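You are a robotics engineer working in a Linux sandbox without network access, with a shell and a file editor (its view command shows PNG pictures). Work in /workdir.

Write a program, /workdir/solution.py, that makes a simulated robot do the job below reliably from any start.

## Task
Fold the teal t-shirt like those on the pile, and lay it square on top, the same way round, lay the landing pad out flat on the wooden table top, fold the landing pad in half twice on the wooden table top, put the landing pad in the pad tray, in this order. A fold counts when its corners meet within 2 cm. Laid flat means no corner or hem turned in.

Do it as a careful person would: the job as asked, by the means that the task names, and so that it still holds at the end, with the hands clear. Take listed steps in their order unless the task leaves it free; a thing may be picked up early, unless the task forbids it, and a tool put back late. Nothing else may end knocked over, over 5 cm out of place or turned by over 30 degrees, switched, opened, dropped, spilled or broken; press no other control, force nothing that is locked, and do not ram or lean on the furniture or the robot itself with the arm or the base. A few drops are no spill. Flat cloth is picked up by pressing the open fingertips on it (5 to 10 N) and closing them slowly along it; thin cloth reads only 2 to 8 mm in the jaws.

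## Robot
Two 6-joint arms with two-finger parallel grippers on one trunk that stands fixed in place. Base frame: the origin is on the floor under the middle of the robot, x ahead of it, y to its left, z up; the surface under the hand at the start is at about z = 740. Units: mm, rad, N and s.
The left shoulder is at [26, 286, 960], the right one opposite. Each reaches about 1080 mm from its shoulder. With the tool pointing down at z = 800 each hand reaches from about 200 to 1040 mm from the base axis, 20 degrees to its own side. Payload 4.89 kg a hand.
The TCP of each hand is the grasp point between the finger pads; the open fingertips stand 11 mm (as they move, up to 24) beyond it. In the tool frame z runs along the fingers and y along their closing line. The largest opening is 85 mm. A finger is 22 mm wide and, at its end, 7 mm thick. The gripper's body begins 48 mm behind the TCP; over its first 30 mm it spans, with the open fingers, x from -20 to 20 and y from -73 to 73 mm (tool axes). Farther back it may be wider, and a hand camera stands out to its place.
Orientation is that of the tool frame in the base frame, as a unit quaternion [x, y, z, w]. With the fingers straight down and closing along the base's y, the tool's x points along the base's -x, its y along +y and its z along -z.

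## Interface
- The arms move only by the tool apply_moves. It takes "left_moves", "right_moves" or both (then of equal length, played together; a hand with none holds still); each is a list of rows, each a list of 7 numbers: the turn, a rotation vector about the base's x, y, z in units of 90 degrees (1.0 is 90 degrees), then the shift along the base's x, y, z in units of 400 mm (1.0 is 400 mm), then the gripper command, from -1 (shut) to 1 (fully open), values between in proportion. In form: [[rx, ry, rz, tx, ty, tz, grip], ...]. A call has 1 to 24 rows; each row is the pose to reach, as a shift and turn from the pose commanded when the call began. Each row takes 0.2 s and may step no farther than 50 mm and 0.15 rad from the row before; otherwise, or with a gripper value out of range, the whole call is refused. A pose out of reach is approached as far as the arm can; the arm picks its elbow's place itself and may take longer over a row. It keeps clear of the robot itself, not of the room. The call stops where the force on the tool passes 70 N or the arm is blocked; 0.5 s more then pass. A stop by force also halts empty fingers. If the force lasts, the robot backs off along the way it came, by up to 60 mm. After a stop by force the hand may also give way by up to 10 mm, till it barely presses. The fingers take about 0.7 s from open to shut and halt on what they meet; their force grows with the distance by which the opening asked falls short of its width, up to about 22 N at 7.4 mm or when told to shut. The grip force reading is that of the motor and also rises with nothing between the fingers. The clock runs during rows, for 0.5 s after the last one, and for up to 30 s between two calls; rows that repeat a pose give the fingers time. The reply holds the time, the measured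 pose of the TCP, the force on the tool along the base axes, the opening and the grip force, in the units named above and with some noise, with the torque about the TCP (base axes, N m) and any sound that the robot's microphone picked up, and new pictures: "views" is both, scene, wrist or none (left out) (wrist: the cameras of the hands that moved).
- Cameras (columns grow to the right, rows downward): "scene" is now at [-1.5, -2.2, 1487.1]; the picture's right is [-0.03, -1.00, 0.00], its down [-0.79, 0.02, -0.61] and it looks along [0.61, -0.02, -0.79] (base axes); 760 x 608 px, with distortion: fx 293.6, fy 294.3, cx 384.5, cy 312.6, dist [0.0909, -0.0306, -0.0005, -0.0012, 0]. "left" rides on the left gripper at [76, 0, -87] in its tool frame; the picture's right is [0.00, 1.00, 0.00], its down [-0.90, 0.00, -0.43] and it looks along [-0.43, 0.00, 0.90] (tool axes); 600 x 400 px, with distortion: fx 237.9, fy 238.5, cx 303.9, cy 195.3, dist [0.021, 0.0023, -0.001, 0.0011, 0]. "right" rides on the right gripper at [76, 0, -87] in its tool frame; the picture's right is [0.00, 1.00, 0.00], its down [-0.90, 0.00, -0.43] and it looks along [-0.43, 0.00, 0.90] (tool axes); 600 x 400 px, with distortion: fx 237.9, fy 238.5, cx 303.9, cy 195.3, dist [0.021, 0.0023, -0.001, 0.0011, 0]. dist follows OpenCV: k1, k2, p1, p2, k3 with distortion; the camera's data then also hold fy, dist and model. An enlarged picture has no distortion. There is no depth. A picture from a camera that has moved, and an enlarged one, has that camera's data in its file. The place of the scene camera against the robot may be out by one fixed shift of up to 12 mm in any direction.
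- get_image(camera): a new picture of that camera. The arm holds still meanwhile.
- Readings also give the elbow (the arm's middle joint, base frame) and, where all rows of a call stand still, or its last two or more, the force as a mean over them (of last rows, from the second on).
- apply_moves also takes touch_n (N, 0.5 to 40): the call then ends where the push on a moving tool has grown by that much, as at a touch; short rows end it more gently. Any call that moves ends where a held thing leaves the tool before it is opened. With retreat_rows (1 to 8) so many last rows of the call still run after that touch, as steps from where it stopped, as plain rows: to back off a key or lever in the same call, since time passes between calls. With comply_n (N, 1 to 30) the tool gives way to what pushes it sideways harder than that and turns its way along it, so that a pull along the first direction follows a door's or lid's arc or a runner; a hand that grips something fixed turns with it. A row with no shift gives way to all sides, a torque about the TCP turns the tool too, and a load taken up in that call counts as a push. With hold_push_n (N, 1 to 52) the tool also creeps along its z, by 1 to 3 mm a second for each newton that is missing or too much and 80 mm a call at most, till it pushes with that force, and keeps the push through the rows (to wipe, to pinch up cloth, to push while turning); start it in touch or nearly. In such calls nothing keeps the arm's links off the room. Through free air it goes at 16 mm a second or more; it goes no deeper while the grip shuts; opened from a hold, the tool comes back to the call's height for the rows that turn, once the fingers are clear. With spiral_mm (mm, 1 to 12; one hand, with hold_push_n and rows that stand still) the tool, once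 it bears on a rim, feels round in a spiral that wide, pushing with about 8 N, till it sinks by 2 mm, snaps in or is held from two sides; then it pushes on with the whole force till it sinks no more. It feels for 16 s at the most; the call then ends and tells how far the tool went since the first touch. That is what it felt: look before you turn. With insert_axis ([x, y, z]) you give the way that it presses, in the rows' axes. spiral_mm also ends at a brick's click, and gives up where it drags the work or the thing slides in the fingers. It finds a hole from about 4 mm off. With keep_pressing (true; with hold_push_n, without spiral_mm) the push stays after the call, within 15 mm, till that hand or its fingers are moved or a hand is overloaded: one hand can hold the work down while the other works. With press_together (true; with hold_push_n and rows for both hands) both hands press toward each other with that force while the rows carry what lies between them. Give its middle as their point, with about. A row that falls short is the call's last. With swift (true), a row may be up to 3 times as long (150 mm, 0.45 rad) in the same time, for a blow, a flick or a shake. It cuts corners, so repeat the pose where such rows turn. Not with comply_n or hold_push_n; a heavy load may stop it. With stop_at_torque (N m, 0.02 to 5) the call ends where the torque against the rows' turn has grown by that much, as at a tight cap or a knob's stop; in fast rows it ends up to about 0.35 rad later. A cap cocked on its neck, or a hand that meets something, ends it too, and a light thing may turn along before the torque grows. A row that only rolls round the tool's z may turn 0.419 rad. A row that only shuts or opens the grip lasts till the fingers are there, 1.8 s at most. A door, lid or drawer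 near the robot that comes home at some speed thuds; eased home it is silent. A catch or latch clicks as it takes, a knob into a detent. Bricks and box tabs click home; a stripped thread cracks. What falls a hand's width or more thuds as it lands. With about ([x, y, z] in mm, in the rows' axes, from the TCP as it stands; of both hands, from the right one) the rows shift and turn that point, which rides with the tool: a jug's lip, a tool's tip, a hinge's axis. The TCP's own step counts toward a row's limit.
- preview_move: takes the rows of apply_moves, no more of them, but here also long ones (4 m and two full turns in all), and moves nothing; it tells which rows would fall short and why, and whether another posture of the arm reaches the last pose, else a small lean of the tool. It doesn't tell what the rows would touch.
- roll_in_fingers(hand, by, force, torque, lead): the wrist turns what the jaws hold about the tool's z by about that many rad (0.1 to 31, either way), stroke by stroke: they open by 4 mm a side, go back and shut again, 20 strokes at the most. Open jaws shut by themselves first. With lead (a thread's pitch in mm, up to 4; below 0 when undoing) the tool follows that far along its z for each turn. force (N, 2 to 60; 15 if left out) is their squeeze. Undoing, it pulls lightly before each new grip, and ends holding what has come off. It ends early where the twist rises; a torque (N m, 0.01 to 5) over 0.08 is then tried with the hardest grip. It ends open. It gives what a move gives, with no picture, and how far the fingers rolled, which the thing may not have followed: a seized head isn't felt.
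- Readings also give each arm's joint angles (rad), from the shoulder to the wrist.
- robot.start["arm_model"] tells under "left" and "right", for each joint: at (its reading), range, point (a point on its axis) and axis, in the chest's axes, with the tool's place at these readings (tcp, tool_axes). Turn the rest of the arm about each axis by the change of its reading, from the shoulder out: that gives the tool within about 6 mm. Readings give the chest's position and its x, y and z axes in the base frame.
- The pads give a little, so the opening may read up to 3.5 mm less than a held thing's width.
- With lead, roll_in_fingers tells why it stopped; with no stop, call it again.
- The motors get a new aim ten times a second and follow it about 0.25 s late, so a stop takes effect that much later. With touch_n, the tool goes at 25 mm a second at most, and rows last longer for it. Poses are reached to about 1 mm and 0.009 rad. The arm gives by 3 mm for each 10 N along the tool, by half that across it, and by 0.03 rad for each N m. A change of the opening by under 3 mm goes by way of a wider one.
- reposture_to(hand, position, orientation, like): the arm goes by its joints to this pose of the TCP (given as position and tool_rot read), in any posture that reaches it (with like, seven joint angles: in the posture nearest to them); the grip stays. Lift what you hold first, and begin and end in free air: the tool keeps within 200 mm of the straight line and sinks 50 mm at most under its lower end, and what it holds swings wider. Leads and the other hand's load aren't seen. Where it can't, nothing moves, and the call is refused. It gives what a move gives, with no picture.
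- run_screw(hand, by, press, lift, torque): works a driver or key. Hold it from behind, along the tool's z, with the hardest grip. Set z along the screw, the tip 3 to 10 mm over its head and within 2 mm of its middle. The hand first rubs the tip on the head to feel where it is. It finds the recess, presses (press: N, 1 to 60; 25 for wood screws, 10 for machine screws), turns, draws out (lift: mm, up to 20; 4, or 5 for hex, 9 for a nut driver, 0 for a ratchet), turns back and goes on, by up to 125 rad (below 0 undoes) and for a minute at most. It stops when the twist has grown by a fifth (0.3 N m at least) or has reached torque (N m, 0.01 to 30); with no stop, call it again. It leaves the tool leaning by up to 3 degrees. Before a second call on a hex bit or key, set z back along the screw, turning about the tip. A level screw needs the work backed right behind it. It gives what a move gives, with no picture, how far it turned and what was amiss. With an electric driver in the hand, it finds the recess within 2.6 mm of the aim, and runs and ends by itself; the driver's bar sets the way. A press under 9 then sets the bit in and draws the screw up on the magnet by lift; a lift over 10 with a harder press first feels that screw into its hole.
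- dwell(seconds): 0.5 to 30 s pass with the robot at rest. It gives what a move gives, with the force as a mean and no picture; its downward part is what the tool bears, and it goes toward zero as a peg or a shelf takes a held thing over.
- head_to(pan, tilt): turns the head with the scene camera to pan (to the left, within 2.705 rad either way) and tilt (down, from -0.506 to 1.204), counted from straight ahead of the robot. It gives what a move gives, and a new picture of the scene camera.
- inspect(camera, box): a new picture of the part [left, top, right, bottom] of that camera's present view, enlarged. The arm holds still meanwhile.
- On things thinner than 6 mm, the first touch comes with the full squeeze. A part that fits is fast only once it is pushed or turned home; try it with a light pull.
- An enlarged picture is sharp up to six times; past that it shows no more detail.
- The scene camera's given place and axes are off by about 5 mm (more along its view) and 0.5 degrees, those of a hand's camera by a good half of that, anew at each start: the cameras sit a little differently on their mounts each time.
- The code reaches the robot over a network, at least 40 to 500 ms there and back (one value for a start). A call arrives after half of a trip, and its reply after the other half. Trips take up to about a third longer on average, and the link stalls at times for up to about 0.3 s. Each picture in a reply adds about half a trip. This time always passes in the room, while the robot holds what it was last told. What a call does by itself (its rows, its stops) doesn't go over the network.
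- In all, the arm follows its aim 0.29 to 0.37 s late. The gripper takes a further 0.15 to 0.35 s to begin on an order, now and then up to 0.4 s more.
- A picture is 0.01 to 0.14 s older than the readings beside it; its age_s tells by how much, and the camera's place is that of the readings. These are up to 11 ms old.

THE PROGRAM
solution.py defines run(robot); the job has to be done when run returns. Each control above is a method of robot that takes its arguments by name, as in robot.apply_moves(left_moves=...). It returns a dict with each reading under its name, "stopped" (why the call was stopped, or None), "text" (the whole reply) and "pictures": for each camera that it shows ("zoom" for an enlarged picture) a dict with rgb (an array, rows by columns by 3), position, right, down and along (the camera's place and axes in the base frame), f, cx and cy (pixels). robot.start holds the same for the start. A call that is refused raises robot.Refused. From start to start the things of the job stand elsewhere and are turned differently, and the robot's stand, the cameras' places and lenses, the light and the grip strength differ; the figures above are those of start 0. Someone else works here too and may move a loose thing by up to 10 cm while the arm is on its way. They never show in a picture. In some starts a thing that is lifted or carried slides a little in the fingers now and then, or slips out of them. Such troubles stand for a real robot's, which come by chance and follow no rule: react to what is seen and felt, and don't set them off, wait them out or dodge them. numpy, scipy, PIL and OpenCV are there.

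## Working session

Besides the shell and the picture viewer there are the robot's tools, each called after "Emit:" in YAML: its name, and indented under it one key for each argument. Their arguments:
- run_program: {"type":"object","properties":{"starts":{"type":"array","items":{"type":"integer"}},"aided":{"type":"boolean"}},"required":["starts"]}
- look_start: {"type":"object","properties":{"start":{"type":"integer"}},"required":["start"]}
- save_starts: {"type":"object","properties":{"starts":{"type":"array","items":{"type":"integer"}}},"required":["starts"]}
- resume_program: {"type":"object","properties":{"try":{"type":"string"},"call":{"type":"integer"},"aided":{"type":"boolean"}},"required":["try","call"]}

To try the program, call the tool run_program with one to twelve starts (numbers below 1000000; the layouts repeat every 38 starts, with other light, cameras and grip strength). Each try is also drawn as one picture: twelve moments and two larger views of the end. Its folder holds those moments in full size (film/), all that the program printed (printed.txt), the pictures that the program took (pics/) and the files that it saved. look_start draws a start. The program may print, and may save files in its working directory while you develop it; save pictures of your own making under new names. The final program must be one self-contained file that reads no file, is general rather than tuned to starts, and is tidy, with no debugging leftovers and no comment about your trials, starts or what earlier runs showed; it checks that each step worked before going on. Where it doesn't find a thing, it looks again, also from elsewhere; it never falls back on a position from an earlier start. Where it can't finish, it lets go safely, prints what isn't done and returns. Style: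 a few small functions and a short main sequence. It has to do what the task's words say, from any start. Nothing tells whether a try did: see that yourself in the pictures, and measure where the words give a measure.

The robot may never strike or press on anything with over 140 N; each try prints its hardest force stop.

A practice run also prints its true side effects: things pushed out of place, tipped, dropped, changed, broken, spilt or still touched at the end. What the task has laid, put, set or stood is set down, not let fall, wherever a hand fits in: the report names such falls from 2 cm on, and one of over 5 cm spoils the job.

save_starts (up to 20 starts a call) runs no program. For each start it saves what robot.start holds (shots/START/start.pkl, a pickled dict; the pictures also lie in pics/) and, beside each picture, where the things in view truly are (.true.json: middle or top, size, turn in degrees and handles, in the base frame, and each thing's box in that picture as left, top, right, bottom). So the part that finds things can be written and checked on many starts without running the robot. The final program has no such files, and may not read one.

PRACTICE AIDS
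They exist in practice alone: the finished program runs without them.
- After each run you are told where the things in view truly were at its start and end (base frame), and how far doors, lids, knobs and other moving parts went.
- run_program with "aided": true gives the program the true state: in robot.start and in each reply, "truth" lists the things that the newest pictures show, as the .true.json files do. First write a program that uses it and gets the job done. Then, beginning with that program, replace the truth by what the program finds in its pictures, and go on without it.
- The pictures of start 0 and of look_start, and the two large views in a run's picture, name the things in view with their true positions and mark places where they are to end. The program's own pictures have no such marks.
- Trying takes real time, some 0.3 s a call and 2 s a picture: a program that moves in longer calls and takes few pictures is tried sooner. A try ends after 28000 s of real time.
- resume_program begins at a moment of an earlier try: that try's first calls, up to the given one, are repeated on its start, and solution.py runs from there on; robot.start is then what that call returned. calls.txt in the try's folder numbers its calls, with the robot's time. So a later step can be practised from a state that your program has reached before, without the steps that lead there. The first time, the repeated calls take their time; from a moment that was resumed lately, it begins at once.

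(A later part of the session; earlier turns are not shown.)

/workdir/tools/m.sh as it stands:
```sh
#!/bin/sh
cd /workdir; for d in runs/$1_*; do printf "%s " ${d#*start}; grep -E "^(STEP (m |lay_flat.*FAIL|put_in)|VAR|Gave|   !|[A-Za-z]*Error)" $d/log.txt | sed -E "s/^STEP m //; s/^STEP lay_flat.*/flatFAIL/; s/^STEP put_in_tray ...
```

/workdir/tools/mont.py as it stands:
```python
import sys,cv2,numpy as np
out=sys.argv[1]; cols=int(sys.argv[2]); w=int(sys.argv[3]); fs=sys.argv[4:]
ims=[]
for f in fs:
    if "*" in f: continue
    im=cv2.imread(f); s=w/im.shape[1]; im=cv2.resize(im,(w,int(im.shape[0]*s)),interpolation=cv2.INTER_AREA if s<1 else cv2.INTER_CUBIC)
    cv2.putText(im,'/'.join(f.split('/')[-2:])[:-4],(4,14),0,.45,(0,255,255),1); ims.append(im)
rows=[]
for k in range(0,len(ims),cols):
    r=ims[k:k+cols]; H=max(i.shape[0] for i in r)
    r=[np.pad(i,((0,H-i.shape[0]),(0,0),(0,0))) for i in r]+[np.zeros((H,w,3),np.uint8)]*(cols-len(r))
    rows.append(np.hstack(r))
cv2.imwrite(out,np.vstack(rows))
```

Emit:
run_program:
  starts: [76,78,79,80,83,84,85,86,88,89,92,98]
  aided: true

```text
start 76: the program ran to its end; ended at 405 s after 212 calls; force stops 0; side effects: landing pad is still touched; picture: runs/077_start76/film.png
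truly, at the start (base frame, mm): teal t-shirt middle [606.0, -300.0, 742.0], its own corners (two of the hem, then the upper outer ends) [[375.0, -133.0, 742.0], [375.0, -466.0, 742.0], [721.0, -552.0, 743.0], [721.0, -47.0, 743.0]], the middle of its top edge [809.0, -300.0, 742.0], 100% lying open; landing pad middle [520.0, 118.0, 741.0], its own corners [[302.0, 285.0, 731.0], [355.0, -93.0, 741.0], [729.0, -44.0, 744.0], [675.0, 334.0, 741.0]], 100% lying open; wooden table top top [705.0, -300.0, 740.0], turned -90.0 degrees; pad tray top [910.0, 336.0, 744.0], turned -171.0 degrees
truly, at the end (base frame, mm): teal t-shirt middle [546.0, -924.0, 775.0], its own corners (two of the hem, then the upper outer ends) [[487.0, -922.0, 742.0], [493.0, -967.0, 742.0], [547.0, -994.0, 741.0], [515.0, -886.0, 741.0]], the middle of its top edge [615.0, -991.0, 746.0], 19% lying open; landing pad middle [529.0, -55.0, 742.0], its own corners [[334.0, -230.0, 743.0], [715.0, -218.0, 745.0], [715.0, 115.0, 741.0], [334.0, 102.0, 741.0]], 91% lying open; wooden table top top [705.0, -300.0, 740.0], turned -90.0 degrees; pad tray middle [910.0, 336.0, 757.0], turned -171.0 degrees

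start 78: the program ran to its end; ended at 176 s after 71 calls; force stops 0; side effects: none; picture: runs/077_start78/film.png
truly, at the start (base frame, mm): teal t-shirt middle [506.0, -150.0, 742.0], its own corners (two of the hem, then the upper outer ends) [[275.0, 17.0, 742.0], [275.0, -317.0, 742.0], [621.0, -402.0, 743.0], [621.0, 102.0, 743.0]], the middle of its top edge [709.0, -150.0, 742.0], 100% lying open; landing pad middle [399.0, 246.0, 740.0], its own corners [[210.0, 445.0, 731.0], [207.0, 63.0, 728.0], [581.0, 54.0, 747.0], [586.0, 435.0, 741.0]], 100% lying open; wooden table top top [605.0, -150.0, 740.0], turned -90.0 degrees; pad tray top [803.0, 288.0, 744.0], turned -163.0 degrees; pad tray middle [803.0, 288.0, 757.0], turned -163.0 degrees; folded teal t-shirt middle [445.0, -555.0, 771.0], turned -89.0 degrees; folded teal t-shirt middle [455.0, -551.0, 750.0], turned -91.0 degrees
truly, at the end (base frame, mm): teal t-shirt middle [443.0, -777.0, 777.0], its own corners (two of the hem, then the upper outer ends) [[384.0, -774.0, 741.0], [355.0, -840.0, 742.0], [454.0, -856.0, 741.0], [431.0, -747.0, 741.0]], the middle of its top edge [470.0, -718.0, 742.0], 20% lying open; landing pad middle [467.0, -111.0, 745.0], its own corners [[331.0, -122.0, 743.0], [346.0, -120.0, 741.0], [344.0, -137.0, 745.0], [349.0, -128.0, 744.0]], 28% lying open; wooden table top top [605.0, -150.0, 740.0], turned -90.0 degrees; pad tray top [803.0, 288.0, 744.0], turned -163.0 degrees; folded teal t-shirt middle [445.0, -555.0, 771.0], turned -89.0 degrees; folded teal t-shirt middle [455.0, -551.0, 750.0], turned -91.0 degrees

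start 79: the program ran to its end; ended at 173 s after 75 calls; force stops 0; side effects: none; picture: runs/077_start79/film.png
truly, at the start (base frame, mm): teal t-shirt middle [606.0, -150.0, 742.0], its own corners (two of the hem, then the upper outer ends) [[375.0, 17.0, 742.0], [375.0, -316.0, 742.0], [721.0, -402.0, 743.0], [721.0, 102.0, 743.0]], the middle of its top edge [809.0, -150.0, 742.0], 100% lying open; landing pad middle [483.0, 261.0, 739.0], its own corners [[313.0, 435.0, 686.0], [313.0, 56.0, 731.0], [686.0, 92.0, 748.0], [644.0, 471.0, 741.0]], 100% lying open; wooden table top top [705.0, -150.0, 740.0], turned -90.0 degrees; pad tray top [868.0, 253.0, 744.0], turned 1.0 degrees; pad tray middle [868.0, 253.0, 757.0], turned 1.0 degrees; folded teal t-shirt middle [545.0, -555.0, 771.0], turned -89.0 degrees; folded teal t-shirt middle [555.0, -551.0, 750.0], turned -91.0 degrees
truly, at the end (base frame, mm): teal t-shirt middle [548.0, -769.0, 769.0], its own corners (two of the hem, then the upper outer ends) [[486.0, -793.0, 742.0], [478.0, -826.0, 741.0], [543.0, -863.0, 741.0], [522.0, -746.0, 741.0]], the middle of its top edge [650.0, -826.0, 748.0], 22% lying open; landing pad middle [494.0, -105.0, 745.0], its own corners [[502.0, -242.0, 742.0], [497.0, -225.0, 744.0], [489.0, -229.0, 744.0], [508.0, -226.0, 741.0]], 28% lying open; wooden table top top [705.0, -150.0, 740.0], turned -90.0 degrees; pad tray top [868.0, 253.0, 744.0], turned 1.0 degrees; folded teal t-shirt middle [545.0, -555.0, 771.0], turned -89.0 degrees; folded teal t-shirt middle [555.0, -551.0, 750.0], turned -91.0 degrees

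start 80: the program ran to its end; ended at 109 s after 51 calls; force stops 0; side effects: landing pad is still touched; picture: runs/077_start80/film.png
truly, at the start (base frame, mm): teal t-shirt middle [606.0, -300.0, 742.0], its own corners (two of the hem, then the upper outer ends) [[375.0, -133.0, 742.0], [375.0, -466.0, 742.0], [721.0, -552.0, 743.0], [721.0, -47.0, 742.0]], the middle of its top edge [809.0, -300.0, 742.0], 100% lying open; landing pad middle [531.0, 105.0, 741.0], its own corners [[324.0, 289.0, 741.0], [350.0, -92.0, 741.0], [727.0, -72.0, 746.0], [702.0, 308.0, 741.0]], 100% lying open; wooden table top top [705.0, -300.0, 740.0], turned -90.0 degrees; pad tray top [895.0, 173.0, 744.0], turned -64.0 degrees; pad tray middle [895.0, 173.0, 757.0], turned -64.0 degrees; folded teal t-shirt middle [545.0, -704.0, 771.0], turned -89.0 degrees; folded teal t-shirt middle [555.0, -700.0, 750.0], turned -91.0 degrees
truly, at the end (base frame, mm): teal t-shirt middle [547.0, -882.0, 778.0], its own corners (two of the hem, then the upper outer ends) [[479.0, -920.0, 742.0], [505.0, -965.0, 743.0], [542.0, -931.0, 741.0], [549.0, -821.0, 741.0]], the middle of its top edge [576.0, -936.0, 742.0], 18% lying open; landing pad middle [628.0, -185.0, 742.0], its own corners [[416.0, -30.0, 741.0], [449.0, -362.0, 741.0], [825.0, -353.0, 741.0], [790.0, 16.0, 741.0]], 95% lying open; wooden table top top [705.0, -300.0, 740.0], turned -90.0 degrees; pad tray top [895.0, 173.0, 744.0], turned -64.0 degrees; pad tray middle [895.0, 173.0, 757.0], turned -64.0 degrees

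start 83: the program ran to its end; ended at 171 s after 75 calls; force stops 0; side effects: none; picture: runs/077_start83/film.png
truly, at the start (base frame, mm): teal t-shirt middle [556.0, -200.0, 742.0], its own corners (two of the hem, then the upper outer ends) [[325.0, -33.0, 742.0], [325.0, -366.0, 742.0], [671.0, -452.0, 743.0], [671.0, 52.0, 743.0]], the middle of its top edge [759.0, -200.0, 742.0], 100% lying open; landing pad middle [432.0, 218.0, 739.0], its own corners [[259.0, 431.0, 727.0], [267.0, 52.0, 686.0], [598.0, 13.0, 749.0], [631.0, 393.0, 741.0]], 99% lying open; wooden table top top [655.0, -200.0, 740.0], turned -90.0 degrees; pad tray top [787.0, 396.0, 744.0], turned 6.0 degrees; pad tray middle [787.0, 396.0, 757.0], turned 6.0 degrees
truly, at the end (base frame, mm): teal t-shirt middle [504.0, -821.0, 774.0], its own corners (two of the hem, then the upper outer ends) [[441.0, -776.0, 742.0], [434.0, -850.0, 742.0], [511.0, -903.0, 741.0], [485.0, -791.0, 741.0]], the middle of its top edge [526.0, -815.0, 742.0], 18% lying open; landing pad middle [489.0, -105.0, 745.0], its own corners [[495.0, -239.0, 743.0], [493.0, -228.0, 744.0], [488.0, -229.0, 745.0], [493.0, -223.0, 741.0]], 27% lying open; wooden table top top [655.0, -200.0, 740.0], turned -90.0 degrees; pad tray top [788.0, 396.0, 744.0], turned 6.0 degrees; folded teal t-shirt middle [495.0, -605.0, 771.0], turned -89.0 degrees; folded teal t-shirt middle [505.0, -601.0, 750.0], turned -91.0 degrees; pad tray middle [788.0, 396.0, 757.0], turned 6.0 degrees

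start 84: the program ran to its end; ended at 192 s after 87 calls; force stops 0; side effects: none; picture: runs/077_start84/film.png
truly, at the start (base frame, mm): teal t-shirt middle [506.0, -250.0, 742.0], its own corners (two of the hem, then the upper outer ends) [[275.0, -83.0, 742.0], [275.0, -416.0, 742.0], [621.0, -502.0, 743.0], [621.0, 2.0, 743.0]], the middle of its top edge [709.0, -250.0, 742.0], 100% lying open; landing pad middle [379.0, 159.0, 738.0], its own corners [[212.0, 336.0, 685.0], [209.0, -44.0, 726.0], [580.0, -13.0, 748.0], [543.0, 367.0, 741.0]], 98% lying open; wooden table top top [605.0, -250.0, 740.0], turned -90.0 degrees; pad tray top [732.0, 375.0, 744.0], turned -18.0 degrees; pad tray middle [732.0, 375.0, 757.0], turned -18.0 degrees
truly, at the end (base frame, mm): teal t-shirt middle [445.0, -891.0, 775.0], its own corners (two of the hem, then the upper outer ends) [[410.0, -842.0, 741.0], [372.0, -903.0, 741.0], [462.0, -1000.0, 741.0], [423.0, -842.0, 741.0]], the middle of its top edge [548.0, -898.0, 742.0], 20% lying open; landing pad middle [497.0, -111.0, 744.0], its own corners [[359.0, -126.0, 743.0], [372.0, -120.0, 741.0], [377.0, -133.0, 745.0], [381.0, -123.0, 744.0]], 28% lying open; wooden table top top [605.0, -250.0, 740.0], turned -90.0 degrees; pad tray top [732.0, 375.0, 744.0], turned -18.0 degrees; folded teal t-shirt middle [445.0, -655.0, 771.0], turned -89.0 degrees; folded teal t-shirt middle [455.0, -651.0, 750.0], turned -91.0 degrees; pad tray middle [732.0, 375.0, 757.0], turned -18.0 degrees

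start 85: the program ran to its end; ended at 167 s after 75 calls; force stops 0; side effects: none; picture: runs/077_start85/film.png
truly, at the start (base frame, mm): teal t-shirt middle [556.0, -200.0, 742.0], its own corners (two of the hem, then the upper outer ends) [[325.0, -33.0, 742.0], [325.0, -367.0, 742.0], [671.0, -452.0, 743.0], [671.0, 52.0, 743.0]], the middle of its top edge [759.0, -200.0, 742.0], 100% lying open; landing pad middle [457.0, 218.0, 740.0], its own corners [[319.0, 458.0, 741.0], [259.0, 90.0, 690.0], [587.0, -12.0, 747.0], [684.0, 356.0, 741.0]], 100% lying open; wooden table top top [655.0, -200.0, 740.0], turned -90.0 degrees; pad tray top [830.0, 377.0, 744.0], turned 174.0 degrees; pad tray middle [830.0, 377.0, 757.0], turned 174.0 degrees
truly, at the end (base frame, mm): teal t-shirt middle [499.0, -827.0, 775.0], its own corners (two of the hem, then the upper outer ends) [[441.0, -838.0, 742.0], [391.0, -905.0, 742.0], [490.0, -918.0, 741.0], [496.0, -774.0, 741.0]], the middle of its top edge [539.0, -884.0, 743.0], 20% lying open; landing pad middle [491.0, -105.0, 744.0], its own corners [[499.0, -240.0, 742.0], [491.0, -227.0, 744.0], [486.0, -229.0, 744.0], [506.0, -226.0, 741.0]], 27% lying open; wooden table top top [655.0, -200.0, 740.0], turned -90.0 degrees; pad tray top [830.0, 377.0, 744.0], turned 174.0 degrees; folded teal t-shirt middle [495.0, -605.0, 771.0], turned -89.0 degrees; folded teal t-shirt middle [505.0, -601.0, 750.0], turned -91.0 degrees

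start 86: the program ran to its end; ended at 152 s after 72 calls; force stops 0; side effects: none; picture: runs/077_start86/film.png
truly, at the start (base frame, mm): teal t-shirt middle [606.0, -100.0, 742.0], its own corners (two of the hem, then the upper outer ends) [[375.0, 67.0, 742.0], [375.0, -266.0, 742.0], [721.0, -352.0, 743.0], [721.0, 152.0, 743.0]], the middle of its top edge [809.0, -100.0, 742.0], 100% lying open; landing pad middle [505.0, 331.0, 741.0], its own corners [[309.0, 525.0, 733.0], [315.0, 143.0, 738.0], [692.0, 144.0, 749.0], [686.0, 526.0, 741.0]], 100% lying open; wooden table top top [705.0, -100.0, 740.0], turned -90.0 degrees; pad tray top [856.0, 327.0, 744.0], turned -1.0 degrees; folded teal t-shirt middle [545.0, -505.0, 771.0], turned -89.0 degrees; folded teal t-shirt middle [555.0, -501.0, 750.0], turned -91.0 degrees; pad tray middle [856.0, 327.0, 757.0], turned -1.0 degrees
truly, at the end (base frame, mm): teal t-shirt middle [544.0, -724.0, 773.0], its own corners (two of the hem, then the upper outer ends) [[474.0, -699.0, 742.0], [471.0, -785.0, 741.0], [532.0, -805.0, 741.0], [541.0, -703.0, 741.0]], the middle of its top edge [618.0, -658.0, 742.0], 20% lying open; landing pad middle [497.0, -112.0, 745.0], its own corners [[361.0, -123.0, 744.0], [375.0, -120.0, 741.0], [375.0, -134.0, 746.0], [380.0, -124.0, 744.0]], 27% lying open; wooden table top top [705.0, -100.0, 740.0], turned -90.0 degrees; pad tray top [856.0, 327.0, 744.0], turned -1.0 degrees; folded teal t-shirt middle [545.0, -505.0, 771.0], turned -89.0 degrees; folded teal t-shirt middle [555.0, -501.0, 750.0], turned -91.0 degrees

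start 88: the program ran to its end; ended at 146 s after 66 calls; force stops 0; side effects: none; picture: runs/077_start88/film.png
truly, at the start (base frame, mm): teal t-shirt middle [656.0, -200.0, 742.0], its own corners (two of the hem, then the upper outer ends) [[425.0, -33.0, 742.0], [425.0, -367.0, 742.0], [771.0, -452.0, 743.0], [771.0, 52.0, 743.0]], the middle of its top edge [859.0, -200.0, 742.0], 100% lying open; landing pad middle [559.0, 209.0, 741.0], its own corners [[356.0, 395.0, 732.0], [376.0, 14.0, 741.0], [754.0, 30.0, 752.0], [732.0, 410.0, 741.0]], 100% lying open; wooden table top top [755.0, -200.0, 740.0], turned -90.0 degrees; pad tray top [894.0, 444.0, 744.0], turned -5.0 degrees; pad tray middle [894.0, 444.0, 757.0], turned -5.0 degrees; folded teal t-shirt middle [595.0, -605.0, 771.0], turned -89.0 degrees; folded teal t-shirt middle [605.0, -601.0, 750.0], turned -91.0 degrees
truly, at the end (base frame, mm): teal t-shirt middle [596.0, -825.0, 776.0], its own corners (two of the hem, then the upper outer ends) [[513.0, -816.0, 742.0], [518.0, -894.0, 742.0], [585.0, -897.0, 741.0], [607.0, -765.0, 741.0]], the middle of its top edge [627.0, -869.0, 742.0], 18% lying open; landing pad middle [550.0, -105.0, 745.0], its own corners [[560.0, -240.0, 743.0], [553.0, -226.0, 744.0], [548.0, -226.0, 746.0], [553.0, -226.0, 741.0]], 28% lying open; wooden table top top [755.0, -200.0, 740.0], turned -90.0 degrees; pad tray top [894.0, 444.0, 744.0], turned -5.0 degrees; folded teal t-shirt middle [595.0, -605.0, 771.0], turned -89.0 degrees; folded teal t-shirt middle [605.0, -601.0, 750.0], turned -91.0 degrees

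start 89: the program ran to its end; ended at 150 s after 72 calls; force stops 0; side effects: none; picture: runs/077_start89/film.png
truly, at the start (base frame, mm): teal t-shirt middle [656.0, -150.0, 742.0], its own corners (two of the hem, then the upper outer ends) [[425.0, 17.0, 742.0], [425.0, -316.0, 742.0], [771.0, -402.0, 743.0], [771.0, 102.0, 743.0]], the middle of its top edge [859.0, -150.0, 742.0], 100% lying open; landing pad middle [537.0, 264.0, 739.0], its own corners [[363.0, 434.0, 687.0], [367.0, 57.0, 738.0], [742.0, 98.0, 748.0], [695.0, 477.0, 741.0]], 100% lying open; wooden table top top [755.0, -150.0, 740.0], turned -90.0 degrees; pad tray top [918.0, 357.0, 744.0], turned -106.0 degrees; folded teal t-shirt middle [595.0, -555.0, 771.0], turned -89.0 degrees; folded teal t-shirt middle [605.0, -551.0, 750.0], turned -91.0 degrees
truly, at the end (base frame, mm): teal t-shirt middle [609.0, -783.0, 773.0], its own corners (two of the hem, then the upper outer ends) [[531.0, -748.0, 742.0], [499.0, -824.0, 742.0], [615.0, -850.0, 741.0], [591.0, -712.0, 741.0]], the middle of its top edge [641.0, -761.0, 742.0], 19% lying open; landing pad middle [558.0, -112.0, 745.0], its own corners [[423.0, -125.0, 743.0], [438.0, -126.0, 741.0], [436.0, -134.0, 745.0], [439.0, -128.0, 744.0]], 28% lying open; wooden table top top [755.0, -150.0, 740.0], turned -90.0 degrees; pad tray top [918.0, 357.0, 744.0], turned -106.0 degrees; folded teal t-shirt middle [595.0, -555.0, 771.0], turned -89.0 degrees; folded teal t-shirt middle [605.0, -551.0, 750.0], turned -91.0 degrees

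start 92: the program ran to its end; ended at 203 s after 101 calls; force stops 0; side effects: none; picture: runs/077_start92/film.png
truly, at the start (base frame, mm): teal t-shirt middle [606.0, -200.0, 742.0], its own corners (two of the hem, then the upper outer ends) [[375.0, -33.0, 742.0], [375.0, -366.0, 742.0], [721.0, -452.0, 743.0], [721.0, 52.0, 743.0]], the middle of its top edge [809.0, -200.0, 742.0], 100% lying open; landing pad middle [511.0, 218.0, 741.0], its own corners [[309.0, 405.0, 733.0], [327.0, 24.0, 741.0], [705.0, 38.0, 751.0], [685.0, 418.0, 741.0]], 100% lying open; wooden table top top [705.0, -200.0, 740.0], turned -90.0 degrees; pad tray top [870.0, 402.0, 744.0], turned 13.0 degrees
truly, at the end (base frame, mm): teal t-shirt middle [548.0, -821.0, 779.0], its own corners (two of the hem, then the upper outer ends) [[484.0, -792.0, 742.0], [485.0, -833.0, 742.0], [558.0, -900.0, 741.0], [529.0, -798.0, 741.0]], the middle of its top edge [616.0, -859.0, 741.0], 17% lying open; landing pad middle [491.0, -105.0, 745.0], its own corners [[499.0, -237.0, 745.0], [493.0, -226.0, 745.0], [488.0, -229.0, 746.0], [507.0, -226.0, 741.0]], 28% lying open; wooden table top top [705.0, -200.0, 740.0], turned -90.0 degrees; pad tray top [870.0, 402.0, 744.0], turned 13.0 degrees; folded teal t-shirt middle [545.0, -605.0, 771.0], turned -89.0 degrees; folded teal t-shirt middle [555.0, -601.0, 750.0], turned -91.0 degrees

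start 98: the program ran to its end; ended at 161 s after 80 calls; force stops 0; side effects: none; picture: runs/077_start98/film.png
truly, at the start (base frame, mm): teal t-shirt middle [656.0, -250.0, 742.0], its own corners (two of the hem, then the upper outer ends) [[425.0, -83.0, 742.0], [425.0, -416.0, 742.0], [771.0, -502.0, 743.0], [771.0, 3.0, 743.0]], the middle of its top edge [859.0, -250.0, 742.0], 100% lying open; landing pad middle [545.0, 165.0, 739.0], its own corners [[396.0, 399.0, 741.0], [366.0, 26.0, 683.0], [683.0, -58.0, 753.0], [764.0, 313.0, 741.0]], 100% lying open; wooden table top top [755.0, -250.0, 740.0], turned -90.0 degrees; pad tray top [905.0, 350.0, 744.0], turned 34.0 degrees; pad tray middle [905.0, 350.0, 757.0], turned 34.0 degrees; folded teal t-shirt middle [595.0, -654.0, 771.0], turned -89.0 degrees; folded teal t-shirt middle [605.0, -650.0, 750.0], turned -91.0 degrees
truly, at the end (base frame, mm): teal t-shirt middle [590.0, -876.0, 773.0], its own corners (two of the hem, then the upper outer ends) [[540.0, -888.0, 741.0], [514.0, -953.0, 742.0], [597.0, -967.0, 741.0], [584.0, -853.0, 741.0]], the middle of its top edge [623.0, -825.0, 748.0], 19% lying open; landing pad middle [558.0, -112.0, 745.0], its own corners [[421.0, -123.0, 743.0], [438.0, -119.0, 741.0], [436.0, -135.0, 746.0], [440.0, -127.0, 744.0]], 28% lying open; wooden table top top [755.0, -250.0, 740.0], turned -90.0 degrees; pad tray top [905.0, 350.0, 744.0], turned 34.0 degrees; folded teal t-shirt middle [595.0, -654.0, 771.0], turned -89.0 degrees; folded teal t-shirt middle [605.0, -650.0, 750.0], turned -91.0 degrees
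```

```bash
cd /workdir && tools/m.sh 077
```

```text
76 {pre:1,axis:-1};lack16;[3,0,1,2] us [1,7] [-3,4];Gave up budget;
78 {axis:-1,d:-1};[1,0,3,2] us [-2,-5] [-2,-4];pairs [-11,-12] [8,4] #59;a178 (-12,-11 17,-16 6,-16) 29;a182 (-12,-11 7,-6 -3,-5) 19;a186 (-11,-10 -4,7 -14,9) 20;free (-11,-10 -4,7 -14,9) 20;
79 {pre:1,axis:-1,twist:(0.4,0.2)};lack11;[3,0,1,2] us [-3,7] [-2,7];pairs [-15,-6] [7,11] #62;a178 (-16,-6 9,-8 4,-8) 25;a182 (-16,-6 3,-2 -6,0) 19;a186 (-16,-6 -6,9 -15,12) 20;free (-16,-6 -6,9 -15,13) 19;
80 {axis:-1,d:-1,twist:(0.4,0.2)};[1,0,3,2] us [-3,-4] [-3,-2];Gave up a pinch missed the cloth;
83 {pre:1,axis:-1};lack9;[3,0,1,2] us [2,7] [1,7];pairs [-10,-13] [3,7] #62;a178 (-11,-12 16,-26 12,-23) 30;a182 (-11,-12 6,-15 1,-12) 18;a186 (-11,-12 -4,-3 -8,1) 16;free (-11,-12 -4,-3 -8,0) 16;
84 {axis:-1,d:-1};[1,0,3,2] us [-2,-4] [-2,-4];pairs [-13,-7] [10,7] #75;a178 (-14,-7 27,-13 15,-11) 41;a182 (-13,-6 13,-3 3,0) 26;a186 (-13,-6 4,9 -7,12) 22;free (-13,-6 4,9 -7,12) 22;
85 {pre:1,axis:-1,twist:(0.4,0.2)};lack8;[3,0,1,2] us [2,7] [2,7];pairs [-15,-4] [5,8] #62;a178 (-15,-4 10,-11 5,-10) 26;a182 (-15,-4 1,-2 -5,0) 16;a186 (-15,-4 -10,11 -17,13) 22;free (-15,-4 -10,11 -15,13) 20;
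86 {axis:-1,d:-1,twist:(0.4,0.2)};[1,0,3,2] us [-3,-4] [-2,-4];pairs [-11,-9] [8,4] #60;a178 (-11,-9 23,-16 12,-15) 35;a182 (-11,-9 11,-5 0,-5) 23;a186 (-11,-9 0,6 -11,8) 19;free (-11,-9 0,6 -11,9) 19;
88 {pre:1,axis:-1};lack10;[3,0,1,2] us [2,6] [3,7];pairs [-6,-14] [3,10] #53;a178 (-6,-14 18,-21 17,-20) 28;a182 (-6,-14 10,-12 7,-10) 17;a186 (-6,-15 1,-1 -3,2) 18;free (-6,-14 0,0 -3,4) 19;
89 {axis:-1,d:-1};[1,0,3,2] us [-3,-5] [-4,-5];pairs [-8,-14] [4,3] #60;a178 (-9,-14 21,-22 14,-21) 31;a182 (-9,-14 10,-11 3,-9) 19;a186 (-9,-12 -1,2 -8,4) 17;free (-9,-12 -1,2 -7,4) 16;
92 {pre:1,axis:-1,twist:(0.4,0.2)};lack27;[3,0,1,2] us [1,7] [1,6];pairs [-13,-2] [4,6] #88;a178 (-14,-1 10,-11 6,-10) 26;a182 (-14,-1 -1,0 -7,2) 14;a186 (-14,-1 -10,11 -15,13) 20;free (-14,-1 -9,11 -15,13) 20;
98 {axis:-1,d:-1,twist:(0.4,0.2)};[1,0,3,2] us [-3,-4] [-2,-3];pairs [-13,-11] [8,5] #68;a178 (-13,-10 19,-16 10,-15) 33;a182 (-14,-10 8,-7 -1,-6) 23;a186 (-14,-10 -5,7 -14,8) 19;free (-14,-10 -5,7 -14,9) 19;
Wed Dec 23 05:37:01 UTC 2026
```

```bash
cd /workdir
grep -E "STEP|BEGIN|   !|hang_out:|TRUE land" runs/077_start76/log.txt | cut -c1-170 | head -90; tail -12 runs/077_start80/log.txt | cut -c1-200
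```

```text
    TRUE land [[[302,285,731],[355,-93,741],[729,-44,744],[675,334,741]],None,748,1]
    TRUE land [[[302,285,731],[355,-93,741],[730,-44,741],[675,334,741]],None,743,1]
    TRUE land [[[301,279,735],[396,-86,741],[688,-51,741],[677,328,741]],None,759,0.95]
    TRUE land [[[301,268,735],[409,-83,779],[674,-49,781],[677,316,741]],None,817,0.92]
    TRUE land [[[302,266,734],[405,-84,781],[678,-51,780],[677,314,741]],None,817,0.93]
    TRUE land [[[386,-263,877],[401,-214,1180],[412,42,1182],[344,83,876]],None,1215,0.21]
    TRUE land [[[378,-294,877],[406,-226,1180],[361,51,1184],[338,78,877]],None,1217,0.18]
    TRUE land [[[397,-296,741],[695,-183,809],[649,93,813],[342,78,741]],None,846,0.77]
    TRUE land [[[419,-286,741],[767,-180,741],[734,114,741],[360,89,741]],None,769,0.96]
    TRUE land [[[419,-286,741],[764,-181,741],[735,116,741],[361,89,741]],None,760,0.97]
    TRUE land [[[431,-278,741],[802,-218,742],[748,154,741],[376,93,741]],None,749,1]
    TRUE land [[[431,-278,741],[802,-218,745],[749,153,741],[377,93,741]],None,749,1]
    TRUE land [[[431,-278,741],[803,-217,741],[749,153,741],[377,93,741]],None,745,1]
    TRUE land [[[458,-274,741],[833,-216,740],[778,161,741],[403,97,741]],None,745,1]
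    TRUE land [[[458,-274,741],[832,-214,745],[779,158,741],[403,97,741]],None,745,1]
STEP m lack16
BEGIN lay_flat #39
BEGIN hang_out #43
    TRUE land [[[452,-234,740],[828,-215,744],[773,158,741],[412,54,741]],None,758,0.93]
    TRUE land [[[448,-228,782],[813,-219,745],[764,154,741],[417,36,780]],None,816,0.9]
    TRUE land [[[452,-233,784],[813,-219,745],[762,153,741],[415,42,780]],None,818,0.9]
    TRUE land [[[450,-230,782],[812,-218,744],[760,152,741],[415,45,781]],None,818,0.91]
    TRUE land [[[739,-199,1180],[805,-229,883],[813,129,884],[741,75,1177]],None,1217,0.24]
    TRUE land [[[761,-202,1181],[787,-231,883],[786,130,884],[770,76,1177]],None,1217,0.14]
    TRUE land [[[456,-201,798],[793,-237,744],[802,131,741],[458,78,795]],None,833,0.82]
    TRUE land [[[397,-199,741],[759,-239,744],[753,135,741],[396,89,741]],None,768,0.89]
    TRUE land [[[396,-207,741],[758,-239,744],[751,135,741],[394,92,741]],None,761,0.89]
    TRUE land [[[372,-250,741],[749,-232,745],[733,139,741],[373,129,741]],None,759,0.98]
STEP hang_out t=130 [561,-59] 0.02 size [381,363] sides [378,378,371,359] diag [530,521] turn 1.6 top 19 open 0.97 ok
    TRUE land [[[342,-252,741],[722,-233,745],[708,140,741],[342,131,741]],None,760,0.99]
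BEGIN hang_out #76
    TRUE land [[[342,-250,742],[723,-233,741],[707,140,741],[342,129,741]],None,759,1]
    TRUE land [[[349,-252,741],[720,-197,741],[710,96,741],[343,127,741]],None,763,0.9]
    TRUE land [[[354,-254,742],[717,-198,741],[710,96,741],[344,125,741]],None,763,0.89]
    TRUE land [[[362,-256,742],[710,-199,790],[714,80,780],[351,122,741]],None,815,0.88]
    TRUE land [[[364,-257,742],[711,-204,791],[713,86,782],[353,121,741]],None,816,0.89]
    TRUE land [[[364,-256,742],[711,-208,791],[712,89,781],[354,120,741]],None,815,0.89]
    TRUE land [[[301,-263,885],[374,-214,1193],[384,80,1181],[298,108,879]],None,1217,0.24]
    TRUE land [[[338,-264,885],[344,-214,1193],[360,78,1182],[331,104,877]],None,1216,0.17]
    TRUE land [[[339,-260,744],[636,-213,817],[650,79,809],[339,115,741]],None,843,0.77]
    TRUE land [[[364,-253,742],[722,-211,745],[735,77,741],[371,124,741]],None,772,0.93]
    TRUE land [[[364,-252,742],[723,-212,741],[725,71,740],[375,125,741]],None,765,0.93]
    TRUE land [[[372,-245,742],[748,-253,740],[747,70,740],[388,130,741]],None,759,0.98]
    TRUE land [[[372,-245,742],[750,-249,744],[746,70,741],[388,130,741]],None,760,0.99]
STEP hang_out t=191 [573,-63] -0.06 size [379,374] sides [375,378,319,363] diag [489,524] turn 1.5 top 20 open 0.99 ok
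    TRUE land [[[398,-237,742],[774,-245,741],[775,75,740],[418,135,741]],None,761,0.99]
    TRUE land [[[399,-237,742],[777,-238,744],[773,71,741],[417,135,741]],None,761,1]
BEGIN hang_out #109
    TRUE land [[[401,-198,741],[772,-240,744],[774,74,741],[416,93,741]],None,761,0.9]
    TRUE land [[[403,-191,784],[762,-239,744],[773,82,741],[414,78,780]],None,817,0.87]
    TRUE land [[[402,-197,785],[760,-239,744],[771,83,741],[415,82,781]],None,818,0.86]
    TRUE land [[[401,-194,782],[759,-239,744],[770,83,741],[416,84,781]],None,818,0.86]
    TRUE land [[[735,-204,1182],[810,-219,887],[812,117,885],[737,79,1178]],None,1217,0.23]
    TRUE land [[[766,-205,1183],[787,-224,889],[776,114,885],[765,77,1177]],None,1217,0.14]
    TRUE land [[[473,-202,810],[790,-224,744],[806,142,741],[469,77,809]],None,846,0.82]
    TRUE land [[[386,-209,741],[758,-227,744],[754,142,741],[382,91,741]],None,770,0.93]
    TRUE land [[[386,-212,741],[758,-227,744],[754,142,741],[383,94,741]],None,759,0.93]
    TRUE land [[[367,-251,741],[745,-227,744],[741,138,741],[362,128,741]],None,746,1]
STEP hang_out t=252 [558,-54] 0.02 size [382,376] sides [378,379,364,379] diag [539,522] turn 1.6 top 6 open 1.00 ok
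    TRUE land [[[341,-254,740],[718,-225,744],[714,139,741],[334,129,741]],None,746,1]
    TRUE land [[[340,-250,742],[718,-225,744],[714,139,741],[335,128,741]],None,746,1]
BEGIN hang_out #142
    TRUE land [[[340,-250,742],[718,-225,741],[713,139,741],[335,128,741]],None,744,1]
    TRUE land [[[345,-251,741],[719,-193,741],[714,94,741],[340,128,741]],None,760,0.93]
    TRUE land [[[355,-251,741],[714,-185,783],[717,79,779],[352,128,741]],None,816,0.89]
    TRUE land [[[355,-251,742],[715,-192,784],[715,86,782],[352,128,741]],None,817,0.9]
    TRUE land [[[356,-249,742],[713,-192,782],[717,90,783],[354,127,741]],None,818,0.91]
    TRUE land [[[315,-258,882],[377,-202,1182],[385,81,1184],[302,110,881]],None,1218,0.24]
    TRUE land [[[365,-242,883],[353,-204,1181],[359,80,1183],[345,104,879]],None,1216,0.17]
    TRUE land [[[369,-256,741],[645,-199,811],[648,82,811],[344,107,741]],None,848,0.73]
    TRUE land [[[363,-259,744],[719,-207,741],[735,88,741],[365,118,741]],None,770,0.94]
    TRUE land [[[363,-259,744],[717,-208,741],[734,91,741],[369,119,741]],None,766,0.94]
    TRUE land [[[377,-247,744],[750,-242,745],[756,134,741],[378,124,741]],None,748,1]
    TRUE land [[[377,-247,744],[751,-239,745],[756,134,741],[378,124,741]],None,748,1]
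STEP hang_out t=312 [570,-57] 0.01 size [381,376] sides [371,374,373,378] diag [537,520] turn 1.6 top 8 open 1.00 ok
    TRUE land [[[404,-247,744],[783,-243,742],[785,138,741],[405,124,741]],None,744,1]
    TRUE land [[[404,-247,744],[782,-241,745],[785,134,741],[405,124,741]],None,745,1]
BEGIN hang_out #175
    TRUE land [[[404,-208,740],[777,-241,746],[777,136,741],[404,81,741]],None,759,0.93]
    TRUE land [[[402,-203,782],[764,-242,746],[767,134,741],[406,66,779]],None,815,0.89]
    TRUE land [[[402,-208,784],[762,-243,746],[765,133,741],[405,72,781]],None,817,0.9]
    TRUE land [[[734,-200,1180],[773,-222,883],[788,125,883],[736,79,1178]],None,1217,0.18]
    TRUE land [[[761,-202,1183],[791,-233,887],[796,129,884],[765,76,1177]],None,1217,0.15]
    TRUE land [[[467,-202,813],[784,-237,745],[796,136,741],[473,77,810]],None,847,0.82]
    TRUE land [[[390,-200,741],[755,-237,746],[753,140,741],[383,92,741]],None,770,0.94]
    TRUE land [[[383,-212,741],[755,-237,746],[753,140,741],[382,94,741]],None,760,0.94]
    TRUE land [[[365,-253,741],[743,-236,745],[740,138,741],[361,126,741]],None,746,1]
STEP hang_out t=374 [556,-56] 0.02 size [382,376] sides [377,379,374,380] diag [542,526] turn 1.6 top 6 open 1.00 ok
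    TRUE land [[[338,-256,740],[717,-235,745],[712,139,741],[332,128,741]],None,745,1]
    TRUE land [[[337,-253,742],[717,-235,745],[712,139,741],[332,125,741]],None,746,1]
    TRUE land [[[414,-10,741],[469,-384,741],[844,-336,741],[786,42,741]],None,746,1]
       #40 t=84 w=241 l [774,28,813] F[0,0,0] o0.1 g24 r [828,-325,813] F[0,0,1] o0.0 g18
       #41 t=88 w=244 l [561,582,1063] F[1,0,0] o0.1 g24 r [560,-678,1065] F[-1,0,-1] o0.0 g18
STEP lay_flat t=88 [630,-174] 0.13 size [384,382] sides [374,378,377,378] diag [538,529] turn 0.1 top 7 open 1.00 ok
STEP m [1, 0, 3, 2] us [-3,-4] [-3,-2]
       #46 t=97 w=253 l [766,-44,920] F[-1,0,0] o41.6 g0 r [476,-263,920] F[0,0,0] o41.1 g0
       #47 t=99 w=255 l [804,-146,833] F[0,-1,1] o48.5 g0 r [462,-194,832] F[1,0,-1] o47.9 g0
       #49 t=101 w=258 l [804,-145,765] F[0,2,8] o49.6 g2 r [461,-194,763] F[-1,-1,4] o48.3 g0
   hold #50 t=107 w=271 l [804,-145,766] F[0,2,8] o0.0 g23 r [460,-193,766] F[0,0,3] o2.7 g6
    TRUE land [[[416,-30,741],[449,-362,741],[825,-353,741],[790,16,741]],None,761,0.95]
       #51 t=109 w=275 l [804,-145,766] F[-2,1,6] o0.0 g24 r [460,-193,766] F[0,0,1] o2.7 g7
Gave up a pinch missed the cloth
```

```bash
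cd /workdir && python3 tools/mont.py my/m.png 5 380 runs/077_start{78,84,86,89,98,79,83,85,88,92}/*free.png runs/077_start{76,79,83,88,92}/*_flat.png
```

```text
(no output)
```

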